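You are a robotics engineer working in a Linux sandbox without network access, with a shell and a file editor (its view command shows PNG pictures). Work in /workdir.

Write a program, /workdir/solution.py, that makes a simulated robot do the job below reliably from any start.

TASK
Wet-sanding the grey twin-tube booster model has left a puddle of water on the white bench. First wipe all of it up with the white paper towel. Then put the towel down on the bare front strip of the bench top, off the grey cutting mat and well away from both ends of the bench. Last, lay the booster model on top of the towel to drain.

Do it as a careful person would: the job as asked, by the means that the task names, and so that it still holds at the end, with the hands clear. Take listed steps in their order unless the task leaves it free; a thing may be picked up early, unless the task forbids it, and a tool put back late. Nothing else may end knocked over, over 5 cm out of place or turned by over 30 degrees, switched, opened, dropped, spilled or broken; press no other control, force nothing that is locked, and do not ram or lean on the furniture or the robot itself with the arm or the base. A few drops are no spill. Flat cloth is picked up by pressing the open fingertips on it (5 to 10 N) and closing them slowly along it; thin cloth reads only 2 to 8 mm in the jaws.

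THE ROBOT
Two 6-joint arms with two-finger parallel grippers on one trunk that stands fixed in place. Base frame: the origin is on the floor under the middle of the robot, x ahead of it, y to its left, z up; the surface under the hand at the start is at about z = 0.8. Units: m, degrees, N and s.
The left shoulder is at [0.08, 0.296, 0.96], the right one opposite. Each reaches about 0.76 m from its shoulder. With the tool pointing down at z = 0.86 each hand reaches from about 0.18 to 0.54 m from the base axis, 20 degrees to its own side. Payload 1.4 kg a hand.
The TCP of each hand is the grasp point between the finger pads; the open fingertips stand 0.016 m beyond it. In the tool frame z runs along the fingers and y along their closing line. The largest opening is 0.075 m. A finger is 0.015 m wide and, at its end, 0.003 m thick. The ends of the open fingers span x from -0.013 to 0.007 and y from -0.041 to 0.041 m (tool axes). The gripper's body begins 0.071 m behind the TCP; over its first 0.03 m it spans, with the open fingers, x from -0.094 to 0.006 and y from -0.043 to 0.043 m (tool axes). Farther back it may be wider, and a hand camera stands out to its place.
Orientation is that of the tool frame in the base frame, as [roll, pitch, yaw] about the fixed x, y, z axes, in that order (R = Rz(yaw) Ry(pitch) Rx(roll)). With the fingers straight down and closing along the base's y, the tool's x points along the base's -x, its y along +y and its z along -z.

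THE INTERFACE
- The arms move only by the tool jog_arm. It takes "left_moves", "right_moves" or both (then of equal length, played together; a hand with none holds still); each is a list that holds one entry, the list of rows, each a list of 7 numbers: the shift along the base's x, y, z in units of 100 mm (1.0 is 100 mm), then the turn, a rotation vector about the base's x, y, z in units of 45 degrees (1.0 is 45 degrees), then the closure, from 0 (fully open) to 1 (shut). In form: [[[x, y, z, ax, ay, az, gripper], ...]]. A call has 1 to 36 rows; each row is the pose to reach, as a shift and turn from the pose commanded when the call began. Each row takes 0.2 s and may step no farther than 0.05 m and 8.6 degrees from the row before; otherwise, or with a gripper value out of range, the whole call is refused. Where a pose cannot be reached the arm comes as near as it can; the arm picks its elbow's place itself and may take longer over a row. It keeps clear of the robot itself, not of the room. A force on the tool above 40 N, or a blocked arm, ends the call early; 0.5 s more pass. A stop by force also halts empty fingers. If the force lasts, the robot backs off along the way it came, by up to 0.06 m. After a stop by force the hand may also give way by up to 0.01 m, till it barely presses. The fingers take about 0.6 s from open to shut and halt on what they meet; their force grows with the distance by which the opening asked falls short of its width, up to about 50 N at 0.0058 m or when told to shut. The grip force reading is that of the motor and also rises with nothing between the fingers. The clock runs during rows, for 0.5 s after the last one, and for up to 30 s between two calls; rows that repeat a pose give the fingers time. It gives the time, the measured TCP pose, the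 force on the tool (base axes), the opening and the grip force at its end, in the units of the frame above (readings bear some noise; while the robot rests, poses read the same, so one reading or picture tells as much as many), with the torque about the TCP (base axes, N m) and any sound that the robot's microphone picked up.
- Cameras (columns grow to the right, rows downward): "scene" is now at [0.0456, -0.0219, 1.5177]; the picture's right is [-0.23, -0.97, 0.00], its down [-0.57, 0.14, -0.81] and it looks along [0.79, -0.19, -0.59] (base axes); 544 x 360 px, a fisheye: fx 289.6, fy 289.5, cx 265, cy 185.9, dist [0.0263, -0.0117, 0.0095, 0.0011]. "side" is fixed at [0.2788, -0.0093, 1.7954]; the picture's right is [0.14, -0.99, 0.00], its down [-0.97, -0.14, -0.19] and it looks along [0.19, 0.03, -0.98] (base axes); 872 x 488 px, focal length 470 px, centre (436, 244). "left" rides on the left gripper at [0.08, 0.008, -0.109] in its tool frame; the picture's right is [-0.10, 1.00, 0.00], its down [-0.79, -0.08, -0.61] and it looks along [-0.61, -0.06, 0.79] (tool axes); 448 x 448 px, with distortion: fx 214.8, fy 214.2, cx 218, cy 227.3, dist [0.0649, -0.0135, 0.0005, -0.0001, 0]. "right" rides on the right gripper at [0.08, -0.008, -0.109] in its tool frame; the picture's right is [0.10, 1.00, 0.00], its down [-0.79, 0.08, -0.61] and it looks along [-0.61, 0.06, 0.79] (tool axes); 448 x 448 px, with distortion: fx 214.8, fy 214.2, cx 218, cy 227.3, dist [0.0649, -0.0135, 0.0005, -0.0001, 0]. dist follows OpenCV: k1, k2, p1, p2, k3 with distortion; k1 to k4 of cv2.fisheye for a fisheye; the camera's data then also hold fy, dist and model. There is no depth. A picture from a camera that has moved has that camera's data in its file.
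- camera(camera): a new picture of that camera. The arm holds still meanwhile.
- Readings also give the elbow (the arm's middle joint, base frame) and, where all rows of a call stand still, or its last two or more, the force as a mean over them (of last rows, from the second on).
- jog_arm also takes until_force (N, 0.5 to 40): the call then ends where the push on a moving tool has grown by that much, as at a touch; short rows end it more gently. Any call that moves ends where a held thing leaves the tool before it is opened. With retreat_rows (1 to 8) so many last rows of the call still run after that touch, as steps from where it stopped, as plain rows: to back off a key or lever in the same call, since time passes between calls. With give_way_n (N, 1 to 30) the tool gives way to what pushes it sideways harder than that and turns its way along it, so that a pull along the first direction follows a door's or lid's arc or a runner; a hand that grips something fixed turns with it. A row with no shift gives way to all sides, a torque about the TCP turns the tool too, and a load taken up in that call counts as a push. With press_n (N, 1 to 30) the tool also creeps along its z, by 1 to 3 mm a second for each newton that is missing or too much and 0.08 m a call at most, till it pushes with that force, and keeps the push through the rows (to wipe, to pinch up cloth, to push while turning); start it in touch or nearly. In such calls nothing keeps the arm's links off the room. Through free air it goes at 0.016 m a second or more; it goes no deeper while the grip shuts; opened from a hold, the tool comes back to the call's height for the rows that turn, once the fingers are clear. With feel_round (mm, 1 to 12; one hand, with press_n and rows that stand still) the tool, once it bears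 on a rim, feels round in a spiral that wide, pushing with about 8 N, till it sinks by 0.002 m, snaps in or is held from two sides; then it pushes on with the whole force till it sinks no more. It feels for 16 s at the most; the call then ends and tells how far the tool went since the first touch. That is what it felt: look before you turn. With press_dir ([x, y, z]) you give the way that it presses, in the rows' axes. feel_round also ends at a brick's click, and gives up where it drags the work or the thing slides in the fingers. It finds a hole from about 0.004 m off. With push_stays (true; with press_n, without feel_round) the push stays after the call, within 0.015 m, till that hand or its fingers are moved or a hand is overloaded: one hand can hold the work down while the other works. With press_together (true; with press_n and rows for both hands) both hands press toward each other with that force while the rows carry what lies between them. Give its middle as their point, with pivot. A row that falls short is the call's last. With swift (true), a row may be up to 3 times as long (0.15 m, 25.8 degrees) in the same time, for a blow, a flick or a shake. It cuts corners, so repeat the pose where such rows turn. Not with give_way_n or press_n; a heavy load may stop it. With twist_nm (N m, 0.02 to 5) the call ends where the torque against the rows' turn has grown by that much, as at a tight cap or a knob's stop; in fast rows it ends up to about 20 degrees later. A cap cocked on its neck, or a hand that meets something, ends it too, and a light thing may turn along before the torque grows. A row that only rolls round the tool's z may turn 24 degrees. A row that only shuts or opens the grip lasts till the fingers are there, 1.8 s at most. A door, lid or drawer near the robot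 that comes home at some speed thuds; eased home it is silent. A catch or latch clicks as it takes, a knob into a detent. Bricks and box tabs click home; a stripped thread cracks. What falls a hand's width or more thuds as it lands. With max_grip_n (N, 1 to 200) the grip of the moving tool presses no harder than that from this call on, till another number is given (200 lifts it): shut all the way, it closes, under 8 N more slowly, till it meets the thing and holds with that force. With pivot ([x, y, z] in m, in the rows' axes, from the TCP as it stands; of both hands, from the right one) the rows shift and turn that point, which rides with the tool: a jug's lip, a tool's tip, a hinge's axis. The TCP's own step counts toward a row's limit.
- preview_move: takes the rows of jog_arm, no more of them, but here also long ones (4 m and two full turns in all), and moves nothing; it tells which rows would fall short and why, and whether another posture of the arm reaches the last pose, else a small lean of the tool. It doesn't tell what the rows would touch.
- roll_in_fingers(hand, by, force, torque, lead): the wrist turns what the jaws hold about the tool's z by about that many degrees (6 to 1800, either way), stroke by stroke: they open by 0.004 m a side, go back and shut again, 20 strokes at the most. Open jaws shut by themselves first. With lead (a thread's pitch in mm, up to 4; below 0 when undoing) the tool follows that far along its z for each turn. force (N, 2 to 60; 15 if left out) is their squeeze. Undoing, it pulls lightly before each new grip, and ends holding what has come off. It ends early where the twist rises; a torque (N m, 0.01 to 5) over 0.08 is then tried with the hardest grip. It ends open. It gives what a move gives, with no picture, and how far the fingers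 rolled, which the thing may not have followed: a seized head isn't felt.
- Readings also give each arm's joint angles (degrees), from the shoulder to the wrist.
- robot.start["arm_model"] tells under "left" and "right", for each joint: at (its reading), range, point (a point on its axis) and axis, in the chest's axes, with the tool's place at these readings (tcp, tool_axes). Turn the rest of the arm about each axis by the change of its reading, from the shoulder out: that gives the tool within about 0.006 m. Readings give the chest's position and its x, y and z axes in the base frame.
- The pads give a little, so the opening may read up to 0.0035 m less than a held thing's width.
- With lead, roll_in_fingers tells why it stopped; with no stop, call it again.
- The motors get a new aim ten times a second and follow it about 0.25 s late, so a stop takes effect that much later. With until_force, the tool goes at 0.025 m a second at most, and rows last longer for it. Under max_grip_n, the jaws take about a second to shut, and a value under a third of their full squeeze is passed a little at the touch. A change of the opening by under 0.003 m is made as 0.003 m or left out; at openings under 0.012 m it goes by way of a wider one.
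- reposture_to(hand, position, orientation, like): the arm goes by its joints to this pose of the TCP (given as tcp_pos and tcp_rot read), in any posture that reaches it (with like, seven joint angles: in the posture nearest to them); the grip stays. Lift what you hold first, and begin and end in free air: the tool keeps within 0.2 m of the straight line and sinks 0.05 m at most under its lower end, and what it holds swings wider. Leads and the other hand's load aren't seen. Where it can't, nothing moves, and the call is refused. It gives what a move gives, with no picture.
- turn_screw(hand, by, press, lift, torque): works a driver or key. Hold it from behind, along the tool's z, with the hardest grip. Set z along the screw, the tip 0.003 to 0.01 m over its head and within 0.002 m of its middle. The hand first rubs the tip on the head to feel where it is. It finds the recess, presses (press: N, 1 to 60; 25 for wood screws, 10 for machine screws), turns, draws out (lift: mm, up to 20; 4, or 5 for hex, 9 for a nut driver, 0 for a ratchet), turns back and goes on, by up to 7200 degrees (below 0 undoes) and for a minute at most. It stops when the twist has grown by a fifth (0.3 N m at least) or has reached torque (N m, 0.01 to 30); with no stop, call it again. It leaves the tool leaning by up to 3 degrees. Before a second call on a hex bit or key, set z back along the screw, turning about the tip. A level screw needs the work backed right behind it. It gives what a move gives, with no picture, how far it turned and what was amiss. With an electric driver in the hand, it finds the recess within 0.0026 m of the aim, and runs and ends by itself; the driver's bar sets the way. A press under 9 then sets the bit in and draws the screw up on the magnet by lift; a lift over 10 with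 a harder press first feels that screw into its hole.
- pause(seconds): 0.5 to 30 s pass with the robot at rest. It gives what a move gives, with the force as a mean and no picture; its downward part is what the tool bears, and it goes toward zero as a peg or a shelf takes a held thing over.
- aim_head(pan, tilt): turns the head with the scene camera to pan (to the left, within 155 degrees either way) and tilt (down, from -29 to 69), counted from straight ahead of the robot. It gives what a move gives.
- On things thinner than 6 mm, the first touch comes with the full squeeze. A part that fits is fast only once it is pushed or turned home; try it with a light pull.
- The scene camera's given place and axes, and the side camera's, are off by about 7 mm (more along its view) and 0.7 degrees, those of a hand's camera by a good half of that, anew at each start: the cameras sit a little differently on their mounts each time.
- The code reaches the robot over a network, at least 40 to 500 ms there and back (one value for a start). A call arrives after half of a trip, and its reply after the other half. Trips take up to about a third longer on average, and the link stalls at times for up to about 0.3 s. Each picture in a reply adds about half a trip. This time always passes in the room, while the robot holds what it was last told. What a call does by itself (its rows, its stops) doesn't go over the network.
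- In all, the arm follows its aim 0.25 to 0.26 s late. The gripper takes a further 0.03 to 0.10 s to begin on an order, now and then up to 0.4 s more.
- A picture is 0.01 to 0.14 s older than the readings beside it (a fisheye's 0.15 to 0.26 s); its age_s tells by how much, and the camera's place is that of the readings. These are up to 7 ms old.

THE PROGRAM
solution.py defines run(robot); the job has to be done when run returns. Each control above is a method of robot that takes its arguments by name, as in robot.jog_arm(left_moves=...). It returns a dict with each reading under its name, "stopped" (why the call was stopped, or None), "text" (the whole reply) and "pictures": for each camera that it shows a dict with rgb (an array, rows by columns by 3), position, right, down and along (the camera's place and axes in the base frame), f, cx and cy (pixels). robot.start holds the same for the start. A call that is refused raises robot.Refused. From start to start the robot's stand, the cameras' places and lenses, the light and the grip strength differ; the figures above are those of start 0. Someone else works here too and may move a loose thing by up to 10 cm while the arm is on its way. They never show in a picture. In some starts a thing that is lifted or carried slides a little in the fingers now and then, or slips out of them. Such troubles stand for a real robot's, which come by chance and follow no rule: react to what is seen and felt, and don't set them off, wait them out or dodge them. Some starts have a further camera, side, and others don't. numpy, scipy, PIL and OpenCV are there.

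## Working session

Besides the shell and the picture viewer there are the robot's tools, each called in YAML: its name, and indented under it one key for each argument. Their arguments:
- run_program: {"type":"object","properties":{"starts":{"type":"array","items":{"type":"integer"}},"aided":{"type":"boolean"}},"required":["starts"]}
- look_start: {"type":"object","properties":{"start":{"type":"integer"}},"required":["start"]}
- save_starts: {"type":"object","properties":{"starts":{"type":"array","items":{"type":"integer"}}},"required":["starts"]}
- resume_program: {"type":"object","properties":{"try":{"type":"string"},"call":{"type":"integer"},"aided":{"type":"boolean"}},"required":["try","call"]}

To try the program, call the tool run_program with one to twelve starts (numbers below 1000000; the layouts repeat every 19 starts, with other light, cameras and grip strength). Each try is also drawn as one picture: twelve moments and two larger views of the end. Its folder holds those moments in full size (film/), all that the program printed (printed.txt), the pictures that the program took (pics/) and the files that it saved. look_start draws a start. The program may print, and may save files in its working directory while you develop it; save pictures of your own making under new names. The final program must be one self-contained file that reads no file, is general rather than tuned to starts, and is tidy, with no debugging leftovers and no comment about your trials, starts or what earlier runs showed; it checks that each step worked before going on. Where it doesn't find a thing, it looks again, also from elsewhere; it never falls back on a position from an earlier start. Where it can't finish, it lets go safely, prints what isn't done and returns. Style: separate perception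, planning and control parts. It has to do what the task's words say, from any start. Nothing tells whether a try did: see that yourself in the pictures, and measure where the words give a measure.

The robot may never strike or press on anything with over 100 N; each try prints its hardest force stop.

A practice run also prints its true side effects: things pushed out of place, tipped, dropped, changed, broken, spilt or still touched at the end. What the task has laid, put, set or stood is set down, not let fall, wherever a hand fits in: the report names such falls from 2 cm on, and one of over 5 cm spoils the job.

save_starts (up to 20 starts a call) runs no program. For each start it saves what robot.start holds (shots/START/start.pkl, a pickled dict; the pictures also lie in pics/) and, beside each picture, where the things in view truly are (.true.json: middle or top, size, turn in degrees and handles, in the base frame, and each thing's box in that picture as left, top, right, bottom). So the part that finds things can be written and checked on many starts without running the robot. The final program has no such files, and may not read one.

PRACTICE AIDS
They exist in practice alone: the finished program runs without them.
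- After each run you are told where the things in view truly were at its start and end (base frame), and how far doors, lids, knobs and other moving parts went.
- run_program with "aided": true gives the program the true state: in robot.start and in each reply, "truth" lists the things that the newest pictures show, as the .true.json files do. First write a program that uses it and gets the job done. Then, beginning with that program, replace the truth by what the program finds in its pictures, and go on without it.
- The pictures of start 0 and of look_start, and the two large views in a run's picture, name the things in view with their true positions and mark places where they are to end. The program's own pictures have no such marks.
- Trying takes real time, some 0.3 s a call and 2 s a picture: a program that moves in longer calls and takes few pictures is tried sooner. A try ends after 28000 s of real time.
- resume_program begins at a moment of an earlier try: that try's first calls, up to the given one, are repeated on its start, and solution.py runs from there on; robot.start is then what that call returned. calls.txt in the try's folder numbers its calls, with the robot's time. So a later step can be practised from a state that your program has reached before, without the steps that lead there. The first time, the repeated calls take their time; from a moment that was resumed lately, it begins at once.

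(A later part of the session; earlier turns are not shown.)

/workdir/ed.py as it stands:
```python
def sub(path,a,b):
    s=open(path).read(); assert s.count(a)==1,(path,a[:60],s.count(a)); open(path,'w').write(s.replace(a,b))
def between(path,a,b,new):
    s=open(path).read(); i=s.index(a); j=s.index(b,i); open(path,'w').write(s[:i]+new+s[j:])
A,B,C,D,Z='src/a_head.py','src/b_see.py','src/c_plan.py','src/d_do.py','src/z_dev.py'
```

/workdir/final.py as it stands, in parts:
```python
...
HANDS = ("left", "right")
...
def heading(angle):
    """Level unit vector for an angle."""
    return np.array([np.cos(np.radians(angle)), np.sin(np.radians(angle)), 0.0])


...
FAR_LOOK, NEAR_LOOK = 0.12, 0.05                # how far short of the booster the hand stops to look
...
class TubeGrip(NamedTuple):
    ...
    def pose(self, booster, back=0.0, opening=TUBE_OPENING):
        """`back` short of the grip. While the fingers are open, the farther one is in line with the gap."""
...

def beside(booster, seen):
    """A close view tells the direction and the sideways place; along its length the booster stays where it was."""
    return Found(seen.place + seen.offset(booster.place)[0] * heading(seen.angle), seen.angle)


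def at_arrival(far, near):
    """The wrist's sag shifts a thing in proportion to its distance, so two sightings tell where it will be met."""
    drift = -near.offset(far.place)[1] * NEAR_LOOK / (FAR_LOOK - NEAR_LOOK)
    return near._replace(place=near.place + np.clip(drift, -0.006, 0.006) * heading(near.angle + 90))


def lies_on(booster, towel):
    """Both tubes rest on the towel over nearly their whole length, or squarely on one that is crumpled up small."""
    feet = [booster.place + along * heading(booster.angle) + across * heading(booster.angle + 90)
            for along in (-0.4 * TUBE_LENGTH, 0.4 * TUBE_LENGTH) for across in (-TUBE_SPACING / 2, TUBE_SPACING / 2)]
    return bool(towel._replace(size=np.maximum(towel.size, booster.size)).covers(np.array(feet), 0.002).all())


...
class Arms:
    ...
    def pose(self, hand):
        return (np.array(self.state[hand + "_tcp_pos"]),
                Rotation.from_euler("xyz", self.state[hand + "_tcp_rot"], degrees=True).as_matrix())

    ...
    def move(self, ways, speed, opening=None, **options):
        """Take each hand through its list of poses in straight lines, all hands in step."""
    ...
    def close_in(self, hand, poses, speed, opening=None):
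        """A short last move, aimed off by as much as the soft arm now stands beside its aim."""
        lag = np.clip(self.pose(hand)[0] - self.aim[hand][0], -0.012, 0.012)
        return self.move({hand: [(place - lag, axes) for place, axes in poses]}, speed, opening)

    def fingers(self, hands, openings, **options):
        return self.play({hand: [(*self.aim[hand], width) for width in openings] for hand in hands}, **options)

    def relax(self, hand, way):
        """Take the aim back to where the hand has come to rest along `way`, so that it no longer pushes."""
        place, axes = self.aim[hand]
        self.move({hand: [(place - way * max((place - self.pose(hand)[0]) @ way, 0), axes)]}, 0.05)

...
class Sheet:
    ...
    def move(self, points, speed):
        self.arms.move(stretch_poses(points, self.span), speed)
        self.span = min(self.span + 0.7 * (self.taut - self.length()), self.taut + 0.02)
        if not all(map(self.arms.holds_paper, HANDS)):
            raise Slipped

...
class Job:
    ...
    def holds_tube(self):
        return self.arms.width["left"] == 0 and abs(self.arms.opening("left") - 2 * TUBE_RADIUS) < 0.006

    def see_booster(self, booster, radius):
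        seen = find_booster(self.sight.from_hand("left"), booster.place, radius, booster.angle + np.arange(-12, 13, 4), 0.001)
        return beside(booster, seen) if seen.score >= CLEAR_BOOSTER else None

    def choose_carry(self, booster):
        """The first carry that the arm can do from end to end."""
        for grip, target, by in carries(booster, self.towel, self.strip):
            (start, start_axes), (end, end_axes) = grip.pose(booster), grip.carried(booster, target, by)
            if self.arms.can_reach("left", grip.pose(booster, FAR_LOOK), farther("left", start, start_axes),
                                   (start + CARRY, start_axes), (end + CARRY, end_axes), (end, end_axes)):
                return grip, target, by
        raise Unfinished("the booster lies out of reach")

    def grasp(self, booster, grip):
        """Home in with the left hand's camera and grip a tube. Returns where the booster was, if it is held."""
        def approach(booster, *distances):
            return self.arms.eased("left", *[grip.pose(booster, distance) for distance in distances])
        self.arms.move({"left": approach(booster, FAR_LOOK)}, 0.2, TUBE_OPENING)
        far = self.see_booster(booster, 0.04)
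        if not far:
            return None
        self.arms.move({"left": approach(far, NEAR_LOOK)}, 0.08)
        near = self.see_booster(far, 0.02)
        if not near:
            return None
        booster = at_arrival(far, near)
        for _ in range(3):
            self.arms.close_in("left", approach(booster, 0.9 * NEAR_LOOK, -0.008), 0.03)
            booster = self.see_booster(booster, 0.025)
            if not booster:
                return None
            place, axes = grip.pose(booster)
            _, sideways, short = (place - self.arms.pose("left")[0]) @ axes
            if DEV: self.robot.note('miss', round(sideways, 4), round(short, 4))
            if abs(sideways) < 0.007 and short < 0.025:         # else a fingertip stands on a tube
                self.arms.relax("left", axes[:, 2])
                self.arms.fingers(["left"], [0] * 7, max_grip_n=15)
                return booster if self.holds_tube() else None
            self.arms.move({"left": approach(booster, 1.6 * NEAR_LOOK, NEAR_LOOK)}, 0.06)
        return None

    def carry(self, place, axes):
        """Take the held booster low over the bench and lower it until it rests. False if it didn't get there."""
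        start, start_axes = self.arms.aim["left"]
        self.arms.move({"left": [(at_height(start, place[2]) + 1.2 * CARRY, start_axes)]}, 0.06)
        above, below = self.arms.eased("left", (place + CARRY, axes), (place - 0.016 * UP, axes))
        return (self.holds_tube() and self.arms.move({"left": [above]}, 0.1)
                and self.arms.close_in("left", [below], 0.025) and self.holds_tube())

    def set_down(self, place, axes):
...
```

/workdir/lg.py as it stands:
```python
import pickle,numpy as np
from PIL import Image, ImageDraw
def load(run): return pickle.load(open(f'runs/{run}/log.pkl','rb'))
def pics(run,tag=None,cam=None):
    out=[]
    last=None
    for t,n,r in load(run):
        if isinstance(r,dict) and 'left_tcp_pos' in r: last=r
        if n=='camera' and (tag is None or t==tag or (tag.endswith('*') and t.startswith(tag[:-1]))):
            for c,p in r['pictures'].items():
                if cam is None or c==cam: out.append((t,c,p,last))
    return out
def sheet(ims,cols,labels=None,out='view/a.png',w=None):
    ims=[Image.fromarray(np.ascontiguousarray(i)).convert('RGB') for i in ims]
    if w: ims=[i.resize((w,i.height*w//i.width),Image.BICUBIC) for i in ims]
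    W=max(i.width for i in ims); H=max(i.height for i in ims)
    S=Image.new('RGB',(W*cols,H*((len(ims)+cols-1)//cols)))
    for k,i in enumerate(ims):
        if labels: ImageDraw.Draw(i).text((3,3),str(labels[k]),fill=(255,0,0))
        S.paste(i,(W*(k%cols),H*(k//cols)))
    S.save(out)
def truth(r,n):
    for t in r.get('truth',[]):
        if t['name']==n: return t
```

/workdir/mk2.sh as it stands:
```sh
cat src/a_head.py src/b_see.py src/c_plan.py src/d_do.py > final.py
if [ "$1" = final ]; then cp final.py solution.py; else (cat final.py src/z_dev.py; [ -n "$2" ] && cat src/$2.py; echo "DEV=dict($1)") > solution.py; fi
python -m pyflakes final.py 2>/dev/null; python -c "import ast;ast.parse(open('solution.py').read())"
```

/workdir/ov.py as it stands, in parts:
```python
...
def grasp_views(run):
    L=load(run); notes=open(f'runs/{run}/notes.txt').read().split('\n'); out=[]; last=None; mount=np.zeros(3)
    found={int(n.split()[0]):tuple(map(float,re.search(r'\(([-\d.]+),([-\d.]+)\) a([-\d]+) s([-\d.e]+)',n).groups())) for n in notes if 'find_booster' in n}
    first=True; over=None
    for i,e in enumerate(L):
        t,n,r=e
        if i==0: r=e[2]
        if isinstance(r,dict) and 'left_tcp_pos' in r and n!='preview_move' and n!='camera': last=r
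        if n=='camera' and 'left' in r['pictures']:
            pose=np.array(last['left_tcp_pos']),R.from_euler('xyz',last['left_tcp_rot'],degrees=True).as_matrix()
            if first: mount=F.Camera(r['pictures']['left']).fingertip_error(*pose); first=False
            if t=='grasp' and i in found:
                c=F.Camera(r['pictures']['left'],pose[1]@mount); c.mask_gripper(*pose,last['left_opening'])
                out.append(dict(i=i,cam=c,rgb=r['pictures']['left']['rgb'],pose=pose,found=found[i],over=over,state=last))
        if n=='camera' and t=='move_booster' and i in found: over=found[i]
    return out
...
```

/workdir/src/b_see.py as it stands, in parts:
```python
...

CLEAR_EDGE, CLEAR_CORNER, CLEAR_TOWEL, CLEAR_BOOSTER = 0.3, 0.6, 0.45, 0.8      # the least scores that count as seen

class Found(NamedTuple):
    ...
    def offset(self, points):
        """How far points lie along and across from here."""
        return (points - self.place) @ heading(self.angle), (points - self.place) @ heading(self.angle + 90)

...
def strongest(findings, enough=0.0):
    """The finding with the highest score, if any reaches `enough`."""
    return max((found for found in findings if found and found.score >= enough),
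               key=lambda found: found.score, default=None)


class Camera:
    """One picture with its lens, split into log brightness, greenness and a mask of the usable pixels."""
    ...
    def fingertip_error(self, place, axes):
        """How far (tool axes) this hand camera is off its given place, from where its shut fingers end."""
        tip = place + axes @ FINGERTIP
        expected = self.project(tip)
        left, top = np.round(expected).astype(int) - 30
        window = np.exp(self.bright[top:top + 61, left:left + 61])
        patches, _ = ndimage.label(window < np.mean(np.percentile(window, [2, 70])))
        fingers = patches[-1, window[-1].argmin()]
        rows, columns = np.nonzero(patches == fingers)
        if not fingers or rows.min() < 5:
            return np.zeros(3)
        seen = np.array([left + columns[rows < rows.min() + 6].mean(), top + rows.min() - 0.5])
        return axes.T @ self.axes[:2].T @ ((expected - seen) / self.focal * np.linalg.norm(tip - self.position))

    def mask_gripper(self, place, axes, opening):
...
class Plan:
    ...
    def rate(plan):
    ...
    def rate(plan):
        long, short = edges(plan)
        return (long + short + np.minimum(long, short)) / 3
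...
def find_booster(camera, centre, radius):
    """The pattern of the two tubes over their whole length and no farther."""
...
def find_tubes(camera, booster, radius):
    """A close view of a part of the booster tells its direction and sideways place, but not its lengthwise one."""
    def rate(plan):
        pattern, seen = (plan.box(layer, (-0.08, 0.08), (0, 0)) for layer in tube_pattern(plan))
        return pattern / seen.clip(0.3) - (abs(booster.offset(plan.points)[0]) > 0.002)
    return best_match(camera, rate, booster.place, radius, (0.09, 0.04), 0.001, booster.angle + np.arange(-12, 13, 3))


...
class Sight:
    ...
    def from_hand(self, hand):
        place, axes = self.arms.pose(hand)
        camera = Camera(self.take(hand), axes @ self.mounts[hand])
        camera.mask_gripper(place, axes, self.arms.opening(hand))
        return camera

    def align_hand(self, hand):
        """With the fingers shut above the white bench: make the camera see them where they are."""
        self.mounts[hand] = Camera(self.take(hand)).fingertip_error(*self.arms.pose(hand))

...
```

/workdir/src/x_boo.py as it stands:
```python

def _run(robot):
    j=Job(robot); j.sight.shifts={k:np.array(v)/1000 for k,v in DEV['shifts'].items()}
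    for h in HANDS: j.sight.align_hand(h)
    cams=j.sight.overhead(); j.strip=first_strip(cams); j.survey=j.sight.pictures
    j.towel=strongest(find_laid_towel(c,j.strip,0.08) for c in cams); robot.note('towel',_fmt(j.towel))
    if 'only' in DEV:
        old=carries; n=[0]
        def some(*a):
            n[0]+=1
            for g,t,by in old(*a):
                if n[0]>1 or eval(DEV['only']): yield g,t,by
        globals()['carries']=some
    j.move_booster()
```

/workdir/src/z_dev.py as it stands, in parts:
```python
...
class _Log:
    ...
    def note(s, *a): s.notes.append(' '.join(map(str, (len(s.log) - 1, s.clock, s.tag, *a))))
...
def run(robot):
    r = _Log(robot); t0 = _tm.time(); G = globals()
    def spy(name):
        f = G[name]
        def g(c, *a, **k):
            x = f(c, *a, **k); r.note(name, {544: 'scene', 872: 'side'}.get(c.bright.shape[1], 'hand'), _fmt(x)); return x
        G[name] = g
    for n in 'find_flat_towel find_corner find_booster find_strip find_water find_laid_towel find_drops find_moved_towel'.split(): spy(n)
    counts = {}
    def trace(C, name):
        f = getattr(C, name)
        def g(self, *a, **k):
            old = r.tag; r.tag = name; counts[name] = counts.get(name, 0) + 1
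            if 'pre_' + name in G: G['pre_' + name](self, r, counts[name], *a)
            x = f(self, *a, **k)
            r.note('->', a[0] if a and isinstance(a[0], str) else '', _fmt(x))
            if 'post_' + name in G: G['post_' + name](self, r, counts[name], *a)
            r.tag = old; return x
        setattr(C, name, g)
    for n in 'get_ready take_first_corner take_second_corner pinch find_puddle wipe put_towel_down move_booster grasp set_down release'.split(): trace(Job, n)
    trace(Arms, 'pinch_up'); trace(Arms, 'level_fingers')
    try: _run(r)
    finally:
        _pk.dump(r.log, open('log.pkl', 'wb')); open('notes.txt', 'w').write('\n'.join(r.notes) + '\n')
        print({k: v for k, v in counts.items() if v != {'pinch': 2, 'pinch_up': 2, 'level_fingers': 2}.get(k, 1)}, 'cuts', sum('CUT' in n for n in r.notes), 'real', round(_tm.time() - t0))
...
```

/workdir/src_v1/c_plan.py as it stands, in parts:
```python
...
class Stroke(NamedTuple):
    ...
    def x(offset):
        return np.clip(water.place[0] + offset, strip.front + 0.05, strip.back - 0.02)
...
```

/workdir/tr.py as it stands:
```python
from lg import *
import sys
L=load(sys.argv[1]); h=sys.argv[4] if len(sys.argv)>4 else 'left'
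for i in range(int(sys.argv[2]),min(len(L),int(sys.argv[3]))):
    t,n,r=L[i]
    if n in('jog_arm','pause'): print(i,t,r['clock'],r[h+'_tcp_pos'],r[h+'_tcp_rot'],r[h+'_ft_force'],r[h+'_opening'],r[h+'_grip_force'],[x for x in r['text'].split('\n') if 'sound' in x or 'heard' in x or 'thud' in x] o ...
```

View /workdir/view/a.png

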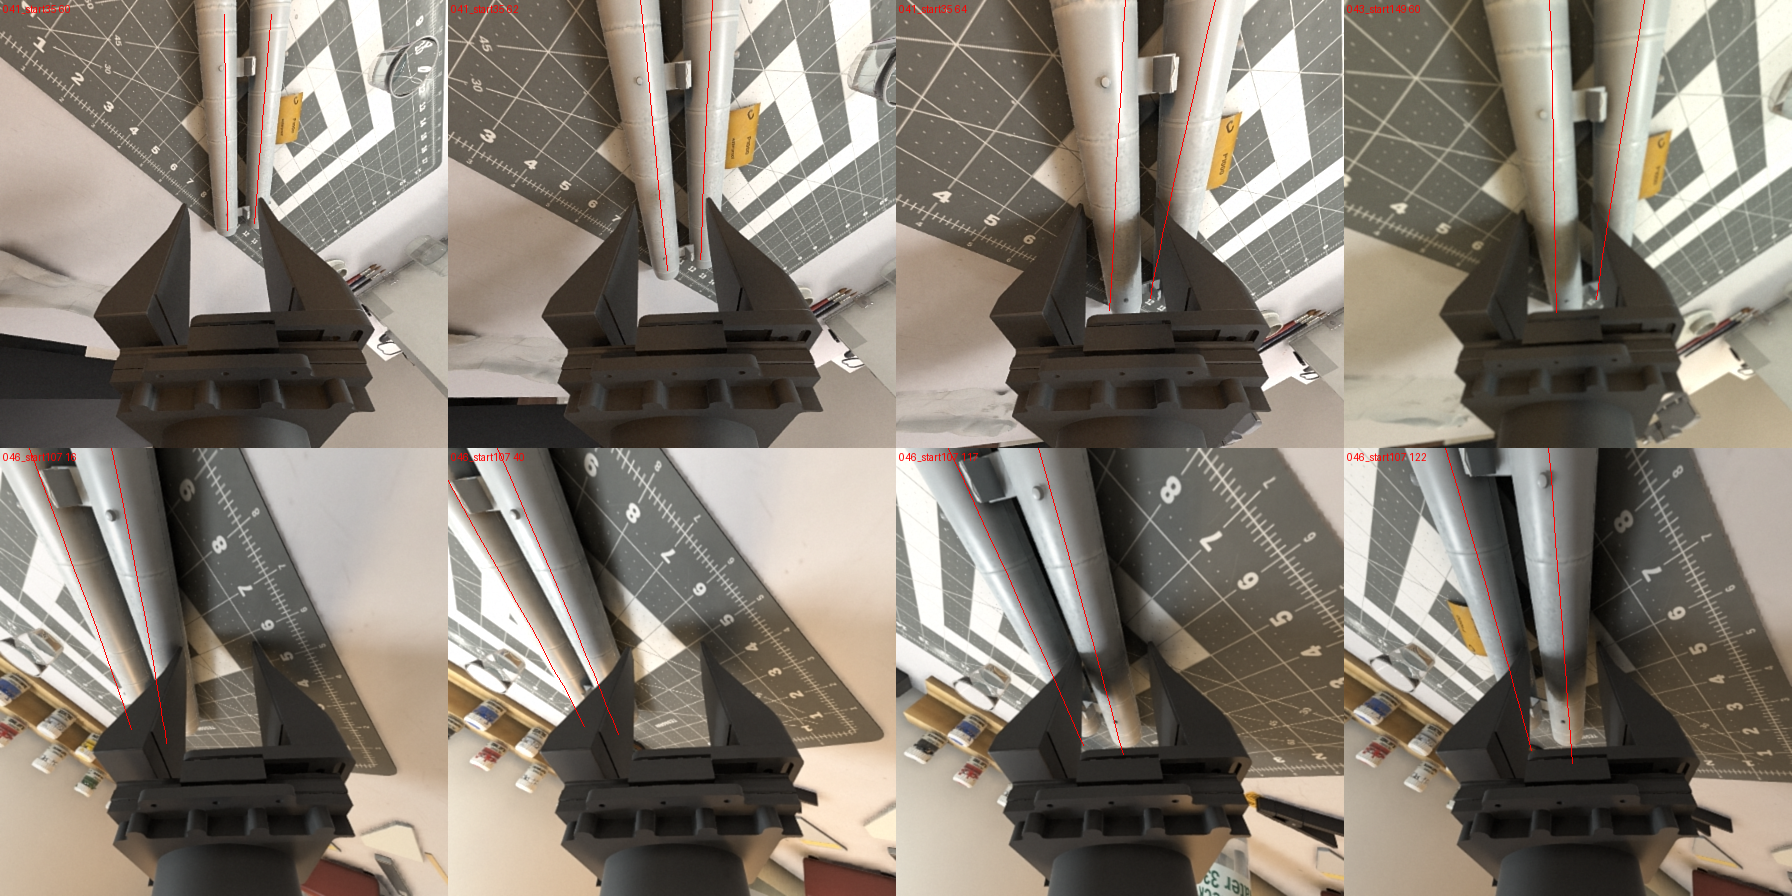

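```bash
cd /workdir && python - <<'E'
from ed import *
between(C,'def beside(booster, seen):','def lies_on(','''def at_arrival(far, near):
    """The wrist's sag shifts a thing in proportion to its distance, so two sightings tell where it will be met."""
    drift = far.offset(near.place)[1] * NEAR_LOOK / (FAR_LOOK - NEAR_LOOK)
    return far._replace(place=near.place + np.clip(drift, -0.004, 0.004) * heading(far.angle + 90))


''')
between(D,'    def see_booster(','    def choose_carry(','''    def see_tubes(self, booster, radius):
        return strongest([find_tubes(self.sight.from_hand("left"), booster, radius)], CLEAR_BOOSTER)

''')
between(D,'        far = self.see_booster(booster, 0.04)','                self.arms.relax("left", axes[:, 2])','''        far = self.see_tubes(booster, 0.045)
        if not far:
            return None
        self.arms.move({"left": approach(far, NEAR_LOOK)}, 0.08)
        near = self.see_tubes(far, 0.035)
        if not near:
            return None
        booster = at_arrival(far, near)
        for _ in range(3):
            self.arms.close_in("left", approach(booster, 0.9 * NEAR_LOOK, -0.008), 0.03)
            near = self.see_tubes(booster, 0.035)
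            if not near:
                return None
            booster = booster._replace(place=near.place)
            place, axes = grip.pose(booster)
            _, sideways, short = (place - self.arms.pose("left")[0]) @ axes
            if DEV: self.robot.note('miss', round(sideways, 4), round(short, 4))
            if abs(sideways) < 0.007 and short < 0.025:         # else a fingertip stands on a tube
''')
sub(B,'''        return axes.T @ self.axes[:2].T @ ((expected - seen) / self.focal * np.linalg.norm(tip - self.position))
''','''        error = axes.T @ self.axes[:2].T @ ((expected - seen) / self.focal * np.linalg.norm(tip - self.position))
        return error if np.linalg.norm(error) < 0.013 else np.zeros(3)
''')
sub(Z,"find_booster find_strip","find_booster find_tubes find_strip")
sub('src/x_boo.py',"    for h in HANDS: j.sight.align_hand(h)","    j.arms.fingers(HANDS,[0]*4)\n    for h in HANDS: j.sight.align_hand(h)")
sub('ov.py',"if 'find_booster' in n}","if 'find_booster' in n or 'find_tubes' in n}")
E
sh mk2.sh final; cat > ev10.py <<'E'
import pickle,glob,json,numpy as np,final as F
from multiprocessing import Pool
def one(s):
    st=pickle.load(open(f'shots/{s}/start.pkl','rb')); out=[]
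    for c in('scene','side'):
        if c not in st['pictures']: continue
        T=json.load(open(glob.glob(f'shots/{s}/pics/*{c}.true.json')[0])); T=T if isinstance(T,list) else T.get('things',T)
        t=[x for x in T if 'booster' in x['name']]
        if not t: continue
        p=np.array(t[0].get('middle') or t[0].get('top'))
        f=F.find_booster(F.Camera(st['pictures'][c]),np.array([0.5,0.1,0.8]),0.33)
        out.append((s,c,round(f.score,2),*np.round((f.place-p)[:2]*1000),f.angle))
    return out
with Pool(2) as p: O=sum(p.map(one,range(100,160)),[])
for c in('scene','side'):
    A=np.array([o[2:] for o in O if o[1]==c]); print(c,len(A),np.percentile(A,[0,5,50,95,100],axis=0).round(2).T.tolist())
print([o for o in O if o[2]<0.82 or np.hypot(o[3],o[4])>45])
E
time python ev10.py
```

```text
multiprocessing.pool.RemoteTraceback: 
"""
Traceback (most recent call last):
  File "/workdir/ev10.py", line 12, in one
    out.append((s,c,round(f.score,2),*np.round((f.place-p)[:2]*1000),f.angle))
                                                ~~~~~~~^~
TypeError: unsupported operand type(s) for -: 'float' and 'NoneType'
"""

The above exception was the direct cause of the following exception:

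Traceback (most recent call last):
  File "/workdir/ev10.py", line 14, in <module>
    with Pool(2) as p: O=sum(p.map(one,range(100,160)),[])
                             ~~~~~^^^^^^^^^^^^^^^^^^^^
TypeError: unsupported operand type(s) for -: 'float' and 'NoneType'

real	0m2.571s
user	0m4.108s
sys	0m0.729s
```

```bash
cd /workdir && python - <<'E'
import json,glob
T=json.load(open(glob.glob('shots/100/pics/*side.true.json')[0])); print(type(T)); 
T=T if isinstance(T,list) else T.get('things',T)
print([x for x in T if 'booster' in str(x)][:2]); print([x['name'] for x in T])
E
```

```text
<class 'dict'>
[{'name': 'twin booster model', 'centre': [0.603, 0.096, 0.818], 'size': [0.222, 0.075, 0.033], 'yaw': -126.0, 'tilt': 0, 'foot_top_z': [0.802, 0.835], 'box': [466, 116, 558, 263]}]
['paper towel', 'bench front', 'twin booster model', 'unpainted model wing', 'black clamp handle', 'spring clamp', 'flat sandpaper', 'stirring stick', 'curled sandpaper', 'display base', 'cutting mat']
```

```bash
cd /workdir && sed -i "s/p=np.array(t\[0\].get('middle') or t\[0\].get('top'))/p=np.array(t[0]['centre'])/" ev10.py && time python ev10.py
```

```text
scene 60 [[0.64, 0.69, 0.94, 0.98, 0.99], [-222.0, -161.3, 13.0, 116.45, 198.0], [-223.0, -170.7, 6.0, 162.9, 204.0], [-8.0, -0.3, 55.0, 56.05, 58.0]]
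side 60 [[0.48, 0.95, 1.01, 1.03, 1.03], [-49.0, -8.05, 0.5, 12.0, 39.0], [-74.0, -10.2, 2.0, 9.15, 48.0], [52.0, 53.0, 54.0, 55.0, 55.0]]
[(103, 'scene', 0.72, np.float64(-160.0), np.float64(42.0), 3), (105, 'scene', 0.72, np.float64(-33.0), np.float64(-44.0), 50), (106, 'scene', 0.71, np.float64(-117.0), np.float64(36.0), 7), (108, 'scene', 0.64, np.float64(-29.0), np.float64(-33.0), 52), (111, 'scene', 0.67, np.float64(-161.0), np.float64(32.0), 0), (114, 'side', 0.48, np.float64(-49.0), np.float64(-74.0), 53), (115, 'scene', 0.73, np.float64(198.0), np.float64(195.0), 3), (119, 'scene', 0.78, np.float64(-136.0), np.float64(-223.0), 0), (120, 'scene', 0.73, np.float64(-152.0), np.float64(45.0), 6), (127, 'scene', 0.72, np.float64(186.0), np.float64(204.0), 58), (129, 'scene', 0.85, np.float64(182.0), np.float64(180.0), 52), (130, 'side', 0.66, np.float64(39.0), np.float64(48.0), 52), (134, 'scene', 0.7, np.float64(-167.0), np.float64(-184.0), -6), (140, 'scene', 0.69, np.float64(-222.0), np.float64(-170.0), -6), (145, 'scene', 0.79, np.float64(-3.0), np.float64(-23.0), 52), (146, 'scene', 0.69, np.float64(-184.0), np.float64(-197.0), -8), (148, 'scene', 0.81, np.float64(113.0), np.float64(162.0), 53), (156, 'scene', 0.81, np.float64(10.0), np.float64(-2.0), 54), (158, 'side', 0.78, np.float64(12.0), np.float64(26.0), 53)]
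real	0m30.046s
user	0m55.198s
sys	0m0.755s
```

```bash
cd /workdir && cat > ev11.py <<'E'
import glob,os,re,numpy as np,final as F
from lg import *
from multiprocessing import Pool
def one(run):
    out=[]
    try: P=pics(run,'move_booster')
    except Exception: return out
    for t,c,p,last in P:
        if c not in('scene','side'): continue
        cam=F.Camera(p); centre=np.array([0.5,0.08,0.8]); f=F.find_booster(cam,centre,0.33)
        old=F.best_match
        def bm(camera,rate,*a): return old(camera,lambda plan: rate(plan)-9*(np.linalg.norm(plan.points-f.place,axis=-1)<0.12),*a)
        F.best_match=bm; g=F.find_booster(cam,centre,0.33); F.best_match=old
        out.append((run,c,round(f.score,2),f.place[:2].round(2).tolist(),f.angle,round(g.score,2),g.place[:2].round(2).tolist(),g.angle))
    return out
runs=[os.path.basename(d) for d in sorted(glob.glob('runs/03[67]*')+glob.glob('runs/04[1345]*'))]
with Pool(2) as p: O=sum(p.map(one,runs),[])
for c in('scene','side'):
    A=np.array([(o[2],o[5],o[2]-o[5]) for o in O if o[1]==c]); print(c,len(A),np.percentile(A,[0,5,50,95,100],axis=0).round(2).T.tolist())
for o in O:
    if o[2]<0.86 or o[2]-o[5]<0.15: print(o)
E
time python ev11.py
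```

```text
scene 56 [[0.86, 0.92, 0.96, 1.0, 1.02], [0.38, 0.39, 0.43, 0.49, 0.49], [0.38, 0.46, 0.52, 0.58, 0.59]]
side 44 [[0.92, 0.95, 1.0, 1.03, 1.03], [0.18, 0.22, 0.38, 0.48, 0.61], [0.36, 0.5, 0.61, 0.79, 0.83]]
real	0m54.276s
user	1m42.429s
sys	0m0.890s
```

```bash
cd /workdir && sed -i 's/= 0.3, 0.6, 0.45, 0.8 /= 0.3, 0.6, 0.45, 0.75 /' src/b_see.py && sh mk2.sh "shifts=dict(scene=(-13,18,0),side=(-12,7,0)),only='g.way_round==1'" x_boo
```

```text
(no output)
```

resume_program:
  try: "045_start107"
  call: 72

```text
start 107: the program ran to its end; ended at 216 s after 55 calls; force stops 0; side effects: none; picture: runs/047_start107/film.png
truly, at the start (base frame, m): paper towel middle [0.61, -0.06, 0.802], its own corners [[0.475, -0.146, 0.803], [0.754, -0.129, 0.803], [0.745, 0.026, 0.802], [0.466, 0.009, 0.803]], 100% lying open; bench front top [0.345, 0.05, 0.8], turned -90.0 degrees; twin booster model middle [0.603, 0.147, 0.818], turned -126.0 degrees; unpainted model wing middle [0.55, 0.475, 0.802], turned -95.0 degrees; black clamp handle middle [0.625, 0.405, 0.807], turned to -0.0 degrees (shut 0.0, open 40.0); display base middle [0.58, -0.225, 0.81], turned -90.0 degrees; spring clamp middle [0.637, 0.417, 0.807], turned -52.0 degrees; flat sandpaper middle [0.656, 0.401, 0.8], its own corners [[0.629, 0.416, 0.8], [0.651, 0.371, 0.8], [0.682, 0.387, 0.8], [0.66, 0.431, 0.8]], 100% lying open; stirring stick middle [0.515, 0.57, 0.801], turned -87.0 degrees; curled sandpaper middle [0.66, 0.123, 0.804], its own corners [[0.66, 0.152, 0.802], [0.634, 0.112, 0.802], [0.661, 0.095, 0.802], [0.687, 0.135, 0.802]], 100% lying open; cutting mat middle [0.672, 0.101, 0.801], turned -90.0 degrees; wide brush middle [0.593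, -0.316, 0.804], turned 1.0 degrees
truly, at the end (base frame, m): paper towel middle [0.325, 0.102, 0.801], its own corners [[0.273, -0.014, 0.8], [0.385, 0.148, 0.8], [0.292, 0.238, 0.8], [0.334, 0.043, 0.8]], 35% lying open; bench front top [0.345, 0.05, 0.8], turned -90.0 degrees; twin booster model middle [0.326, 0.11, 0.817], turned -98.0 degrees; vice jaw middle [0.282, -0.74, 0.85], slid to 0.0 (shut 0.0, open 0.08); stirring stick middle [0.515, 0.57, 0.801], turned -87.0 degrees; unpainted model wing middle [0.55, 0.475, 0.802], turned -95.0 degrees; booth fan switch middle [0.604, -0.436, 0.831], turned to -13.0 degrees (shut -13.0, open 13.0); booth light switch middle [0.604, -0.464, 0.831], turned to -13.0 degrees (shut -13.0, open 13.0); fine brush middle [0.61, -0.377, 0.804], turned 7.0 degrees; round brush middle [0.601, -0.344, 0.804], turned 4.0 degrees; coarse sanding stick middle [0.575, 0.62, 0.804], turned -93.0 degrees; wide brush middle [0.593, -0.316, 0.804], turned 1.0 degrees; black clamp handle middle [0.625, 0.405, 0.807], turned to -0.0 degrees (shut 0.0, open 40.0); display base middle [0.58, -0.225, 0.81], turned -90.0 degrees; spring clamp middle [0.637, 0.417, 0.807], turned -52.0 degrees; shaker switch middle [0.598, 0.666, 0.832], turned to -13.0 degrees (shut -13.0, open 13.0)
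truly, parts that move: black clamp handle turns from 0 (shut) to 40 (open) degrees: -0 at the start, -0 to -0 on the way, -0 at the end; vice jaw slides from 0 (shut) to 80 (open) mm: 0 at the start, 0 to 0 on the way, 0 at the end; booth fan switch turns from -13 (shut) to 13 (open) degrees: -13 at the start, -13 to -13 on the way, -13 at the end; booth light switch turns from -13 (shut) to 13 (open) degrees: -13 at the start, -13 to -13 on the way, -13 at the end; shaker switch turns from -13 (shut) to 13 (open) degrees: -13 at the start, -13 to -13 on the way, -13 at the end; vice screw bar turns from 0 (shut) to 200 (open) degrees: 0 at the start, 0 to 0 on the way, 0 at the end
{'grasp': 2, 'set_down': 2, 'release': 2} cuts 1 real 95
```

```bash
cd /workdir && cat runs/047_start107/notes.txt; python tr.py 047_start107 10 60
```

```text
5 150.3  find_strip scene [ 0.193  0.496 -0.822  0.837]
5 150.3  find_laid_towel scene (0.324,0.127) a82 s0.0109 [0.215 0.061]
5 150.3  find_laid_towel side (0.323,0.131) a82 s0.0123 [0.221 0.069]
5 150.3  towel (0.323,0.131) a82 s0.0123 [0.221 0.069]
7 150.3 move_booster find_booster scene (0.604,0.169) a54 s0.942 [0.222 0.074]
7 150.3 move_booster find_booster side (0.598,0.166) a54 s1.02 [0.222 0.074]
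7 150.3 move_booster find_moved_towel scene None
7 150.3 move_booster find_moved_towel side None
11 154.8 grasp find_tubes hand (0.612,0.158) a59 s1.04 []
14 156.6 grasp find_tubes hand (0.611,0.161) a64 s1.05 []
17 159.6 grasp find_tubes hand (0.615,0.160) a57 s1.06 []
17 159.6 grasp miss -0.0019 0.0021
19 163.7 grasp ->  (0.615,0.160) a59 s1.04 []
23 171.6 set_down CUT None ['left hand out of reach, approached as far as the arm can: row 11 (row 11: joint 6 at its end (1 is at the shoulder); short by 0.005 m and 0.0 degrees)']
28 180.8 set_down ->  False
31 186.7 release ->  None
33 186.7 move_booster find_booster scene (0.606,0.164) a53 s0.931 [0.222 0.074]
33 186.7 move_booster find_booster side (0.596,0.162) a54 s1.03 [0.222 0.074]
33 186.7 move_booster find_moved_towel scene None
33 186.7 move_booster find_moved_towel side None
37 192.3 grasp find_tubes hand (0.599,0.161) a58 s1.05 []
40 194.1 grasp find_tubes hand (0.598,0.161) a56 s1.05 []
43 197.0 grasp find_tubes hand (0.595,0.160) a53 s1.05 []
43 197.0 grasp miss -0.0018 -0.0076
45 200.9 grasp ->  (0.595,0.160) a58 s1.05 []
50 209.7 set_down ->  True
53 216.2 release ->  None
55 216.2 move_booster find_booster scene (0.322,0.130) a82 s0.93 [0.222 0.074]
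55 216.2 move_booster find_booster side (0.319,0.133) a81 s0.964 [0.222 0.074]
55 216.2 move_booster find_moved_towel scene None
55 216.2 move_booster find_moved_towel side None
55 216.2 move_booster ->  None
10 grasp 154.8 [0.5383, 0.2089, 0.9387] [-160.0, -0.3, -126.5] [-5.6, 0.6, 0.1] 0.0456 0.0 
13 grasp 156.6 [0.5705, 0.1845, 0.874] [-160.1, -0.5, -121.5] [-2.3, 0.3, 1.6] 0.0456 0.0 
16 grasp 159.6 [0.589, 0.1759, 0.8245] [-159.5, -0.3, -121.5] [-7.2, 1.7, 2.4] 0.0459 0.1 
18 grasp 160.7 [0.5888, 0.176, 0.825] [-159.5, -0.3, -121.5] [2.0, 0.3, -0.2] 0.0456 0.0 
19 grasp 163.7 [0.5878, 0.1762, 0.8235] [-159.5, -0.2, -121.1] [4.8, -0.1, 0.0] 0.0298 13.6 
20 set_down 165.2 [0.5821, 0.1773, 0.8593] [-161.5, -0.9, -121.0] [-1.9, 0.2, -2.3] 0.0298 13.8 
22 set_down 168.8 [0.2959, 0.1335, 0.8651] [-160.1, -0.3, -94.0] [3.8, -1.6, -1.1] 0.0298 14.1 
23 set_down 171.6 [0.293, 0.1355, 0.8188] [-160.3, -0.1, -94.0] [-2.4, -0.3, 0.9] 0.0298 14.0 
24 set_down 173.2 [0.2895, 0.1378, 0.8658] [-161.0, 0.3, -94.0] [0.7, 0.3, -2.9] 0.0298 14.1 
26 set_down 176.8 [0.5846, 0.1739, 0.8646] [-160.2, 0.0, -120.7] [-10.8, 1.3, -1.1] 0.0298 13.9 
27 set_down 179.8 [0.5932, 0.1722, 0.8224] [-158.2, 0.4, -120.9] [-0.3, -0.1, 4.1] 0.0298 13.8 
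28 set_down 180.8 [0.5919, 0.1722, 0.8233] [-158.6, 0.1, -120.9] [-0.9, -0.8, -1.2] 0.0298 13.4 
29 release 182.3 [0.5926, 0.1718, 0.824] [-158.3, 0.1, -120.8] [-0.1, -0.5, 0.2] 0.0418 0.1 
30 release 184.1 [0.5687, 0.1852, 0.8817] [-159.8, -0.2, -120.7] [0.6, -1.2, -0.6] 0.0418 0.0 
31 release 186.7 [0.2544, 0.4505, 0.9985] [-179.4, 0.0, -179.7] [5.7, 2.4, 2.3] 0.0418 0.1 
36 grasp 192.3 [0.5371, 0.2057, 0.9361] [160.7, -0.1, 54.9] [-9.4, 3.2, -2.8] 0.0456 0.1 
39 grasp 194.1 [0.5616, 0.1849, 0.875] [160.0, -0.1, 57.9] [-2.2, 0.3, 1.2] 0.0456 0.1 
42 grasp 197.0 [0.5761, 0.1747, 0.8167] [159.8, -0.1, 57.8] [-5.5, 1.9, 0.7] 0.0456 0.1 
44 grasp 197.9 [0.5761, 0.1748, 0.817] [159.8, -0.1, 57.8] [-2.6, 0.3, -0.9] 0.0456 0.5 
45 grasp 200.9 [0.5768, 0.1743, 0.8179] [159.6, -0.3, 58.0] [-2.2, 1.6, -0.2] 0.0298 9.7 
46 set_down 202.5 [0.5688, 0.176, 0.8583] [162.3, 0.4, 58.0] [6.0, -0.6, -3.2] 0.0298 9.8 
48 set_down 206.1 [0.2954, 0.1311, 0.8625] [161.2, 0.3, 85.4] [5.1, -3.7, -0.6] 0.0298 9.9 
49 set_down 208.9 [0.2965, 0.1312, 0.8172] [159.5, 0.4, 86.1] [-1.0, 0.2, 2.8] 0.0298 9.3 
50 set_down 209.7 [0.2964, 0.1308, 0.8174] [159.4, 0.4, 85.9] [0.7, 0.2, 0.0] 0.0298 9.6 
51 release 211.1 [0.2947, 0.1324, 0.817] [159.9, -0.1, 86.0] [-0.2, 0.6, -0.3] 0.0415 0.0 
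52 release 212.8 [0.2667, 0.1368, 0.878] [161.2, -0.4, 85.8] [0.8, 0.6, -3.1] 0.0415 0.1 
53 release 216.2 [0.2489, 0.4494, 0.9988] [-179.8, -0.1, 179.9] [-4.3, -5.3, -3.6] 0.0415 0.1 
```

View /workdir/runs/047_start107/film.png

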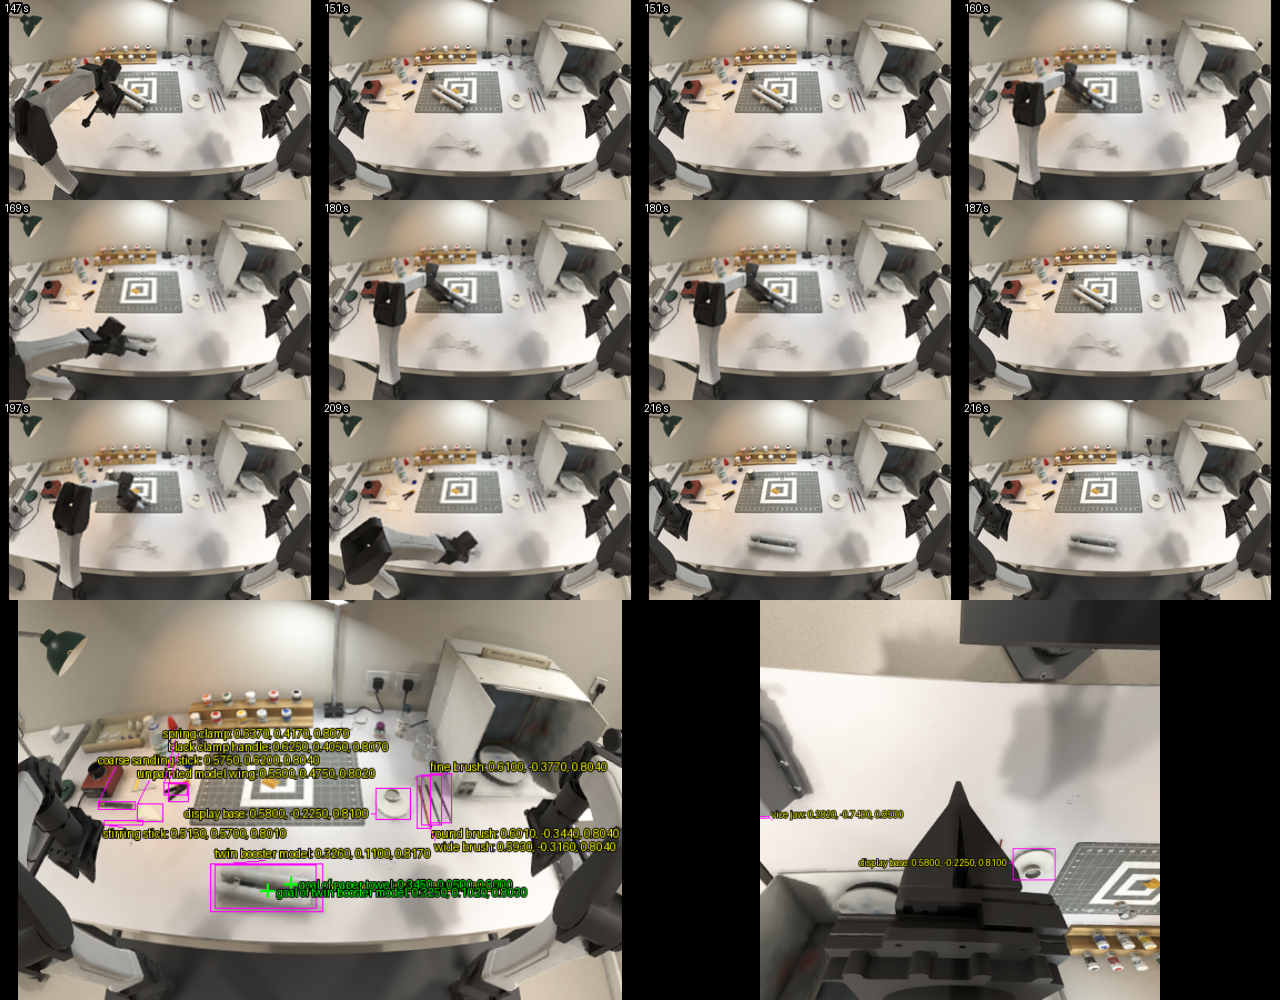

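```bash
cd /workdir && python - <<'E'
from ed import *
sub(D,'''        return (self.holds_tube() and self.arms.move({"left": [above]}, 0.1)
                and self.arms.close_in("left", [below], 0.025) and self.holds_tube())
''','''        if not (self.holds_tube() and self.arms.move({"left": [above]}, 0.1)):
            return False
        lowered = self.arms.close_in("left", [below], 0.025) or self.arms.pose("left")[0][2] < place[2]
        return lowered and self.holds_tube()
''')
E
sh mk2.sh "inspect=1"
```

```text
(no output)
```

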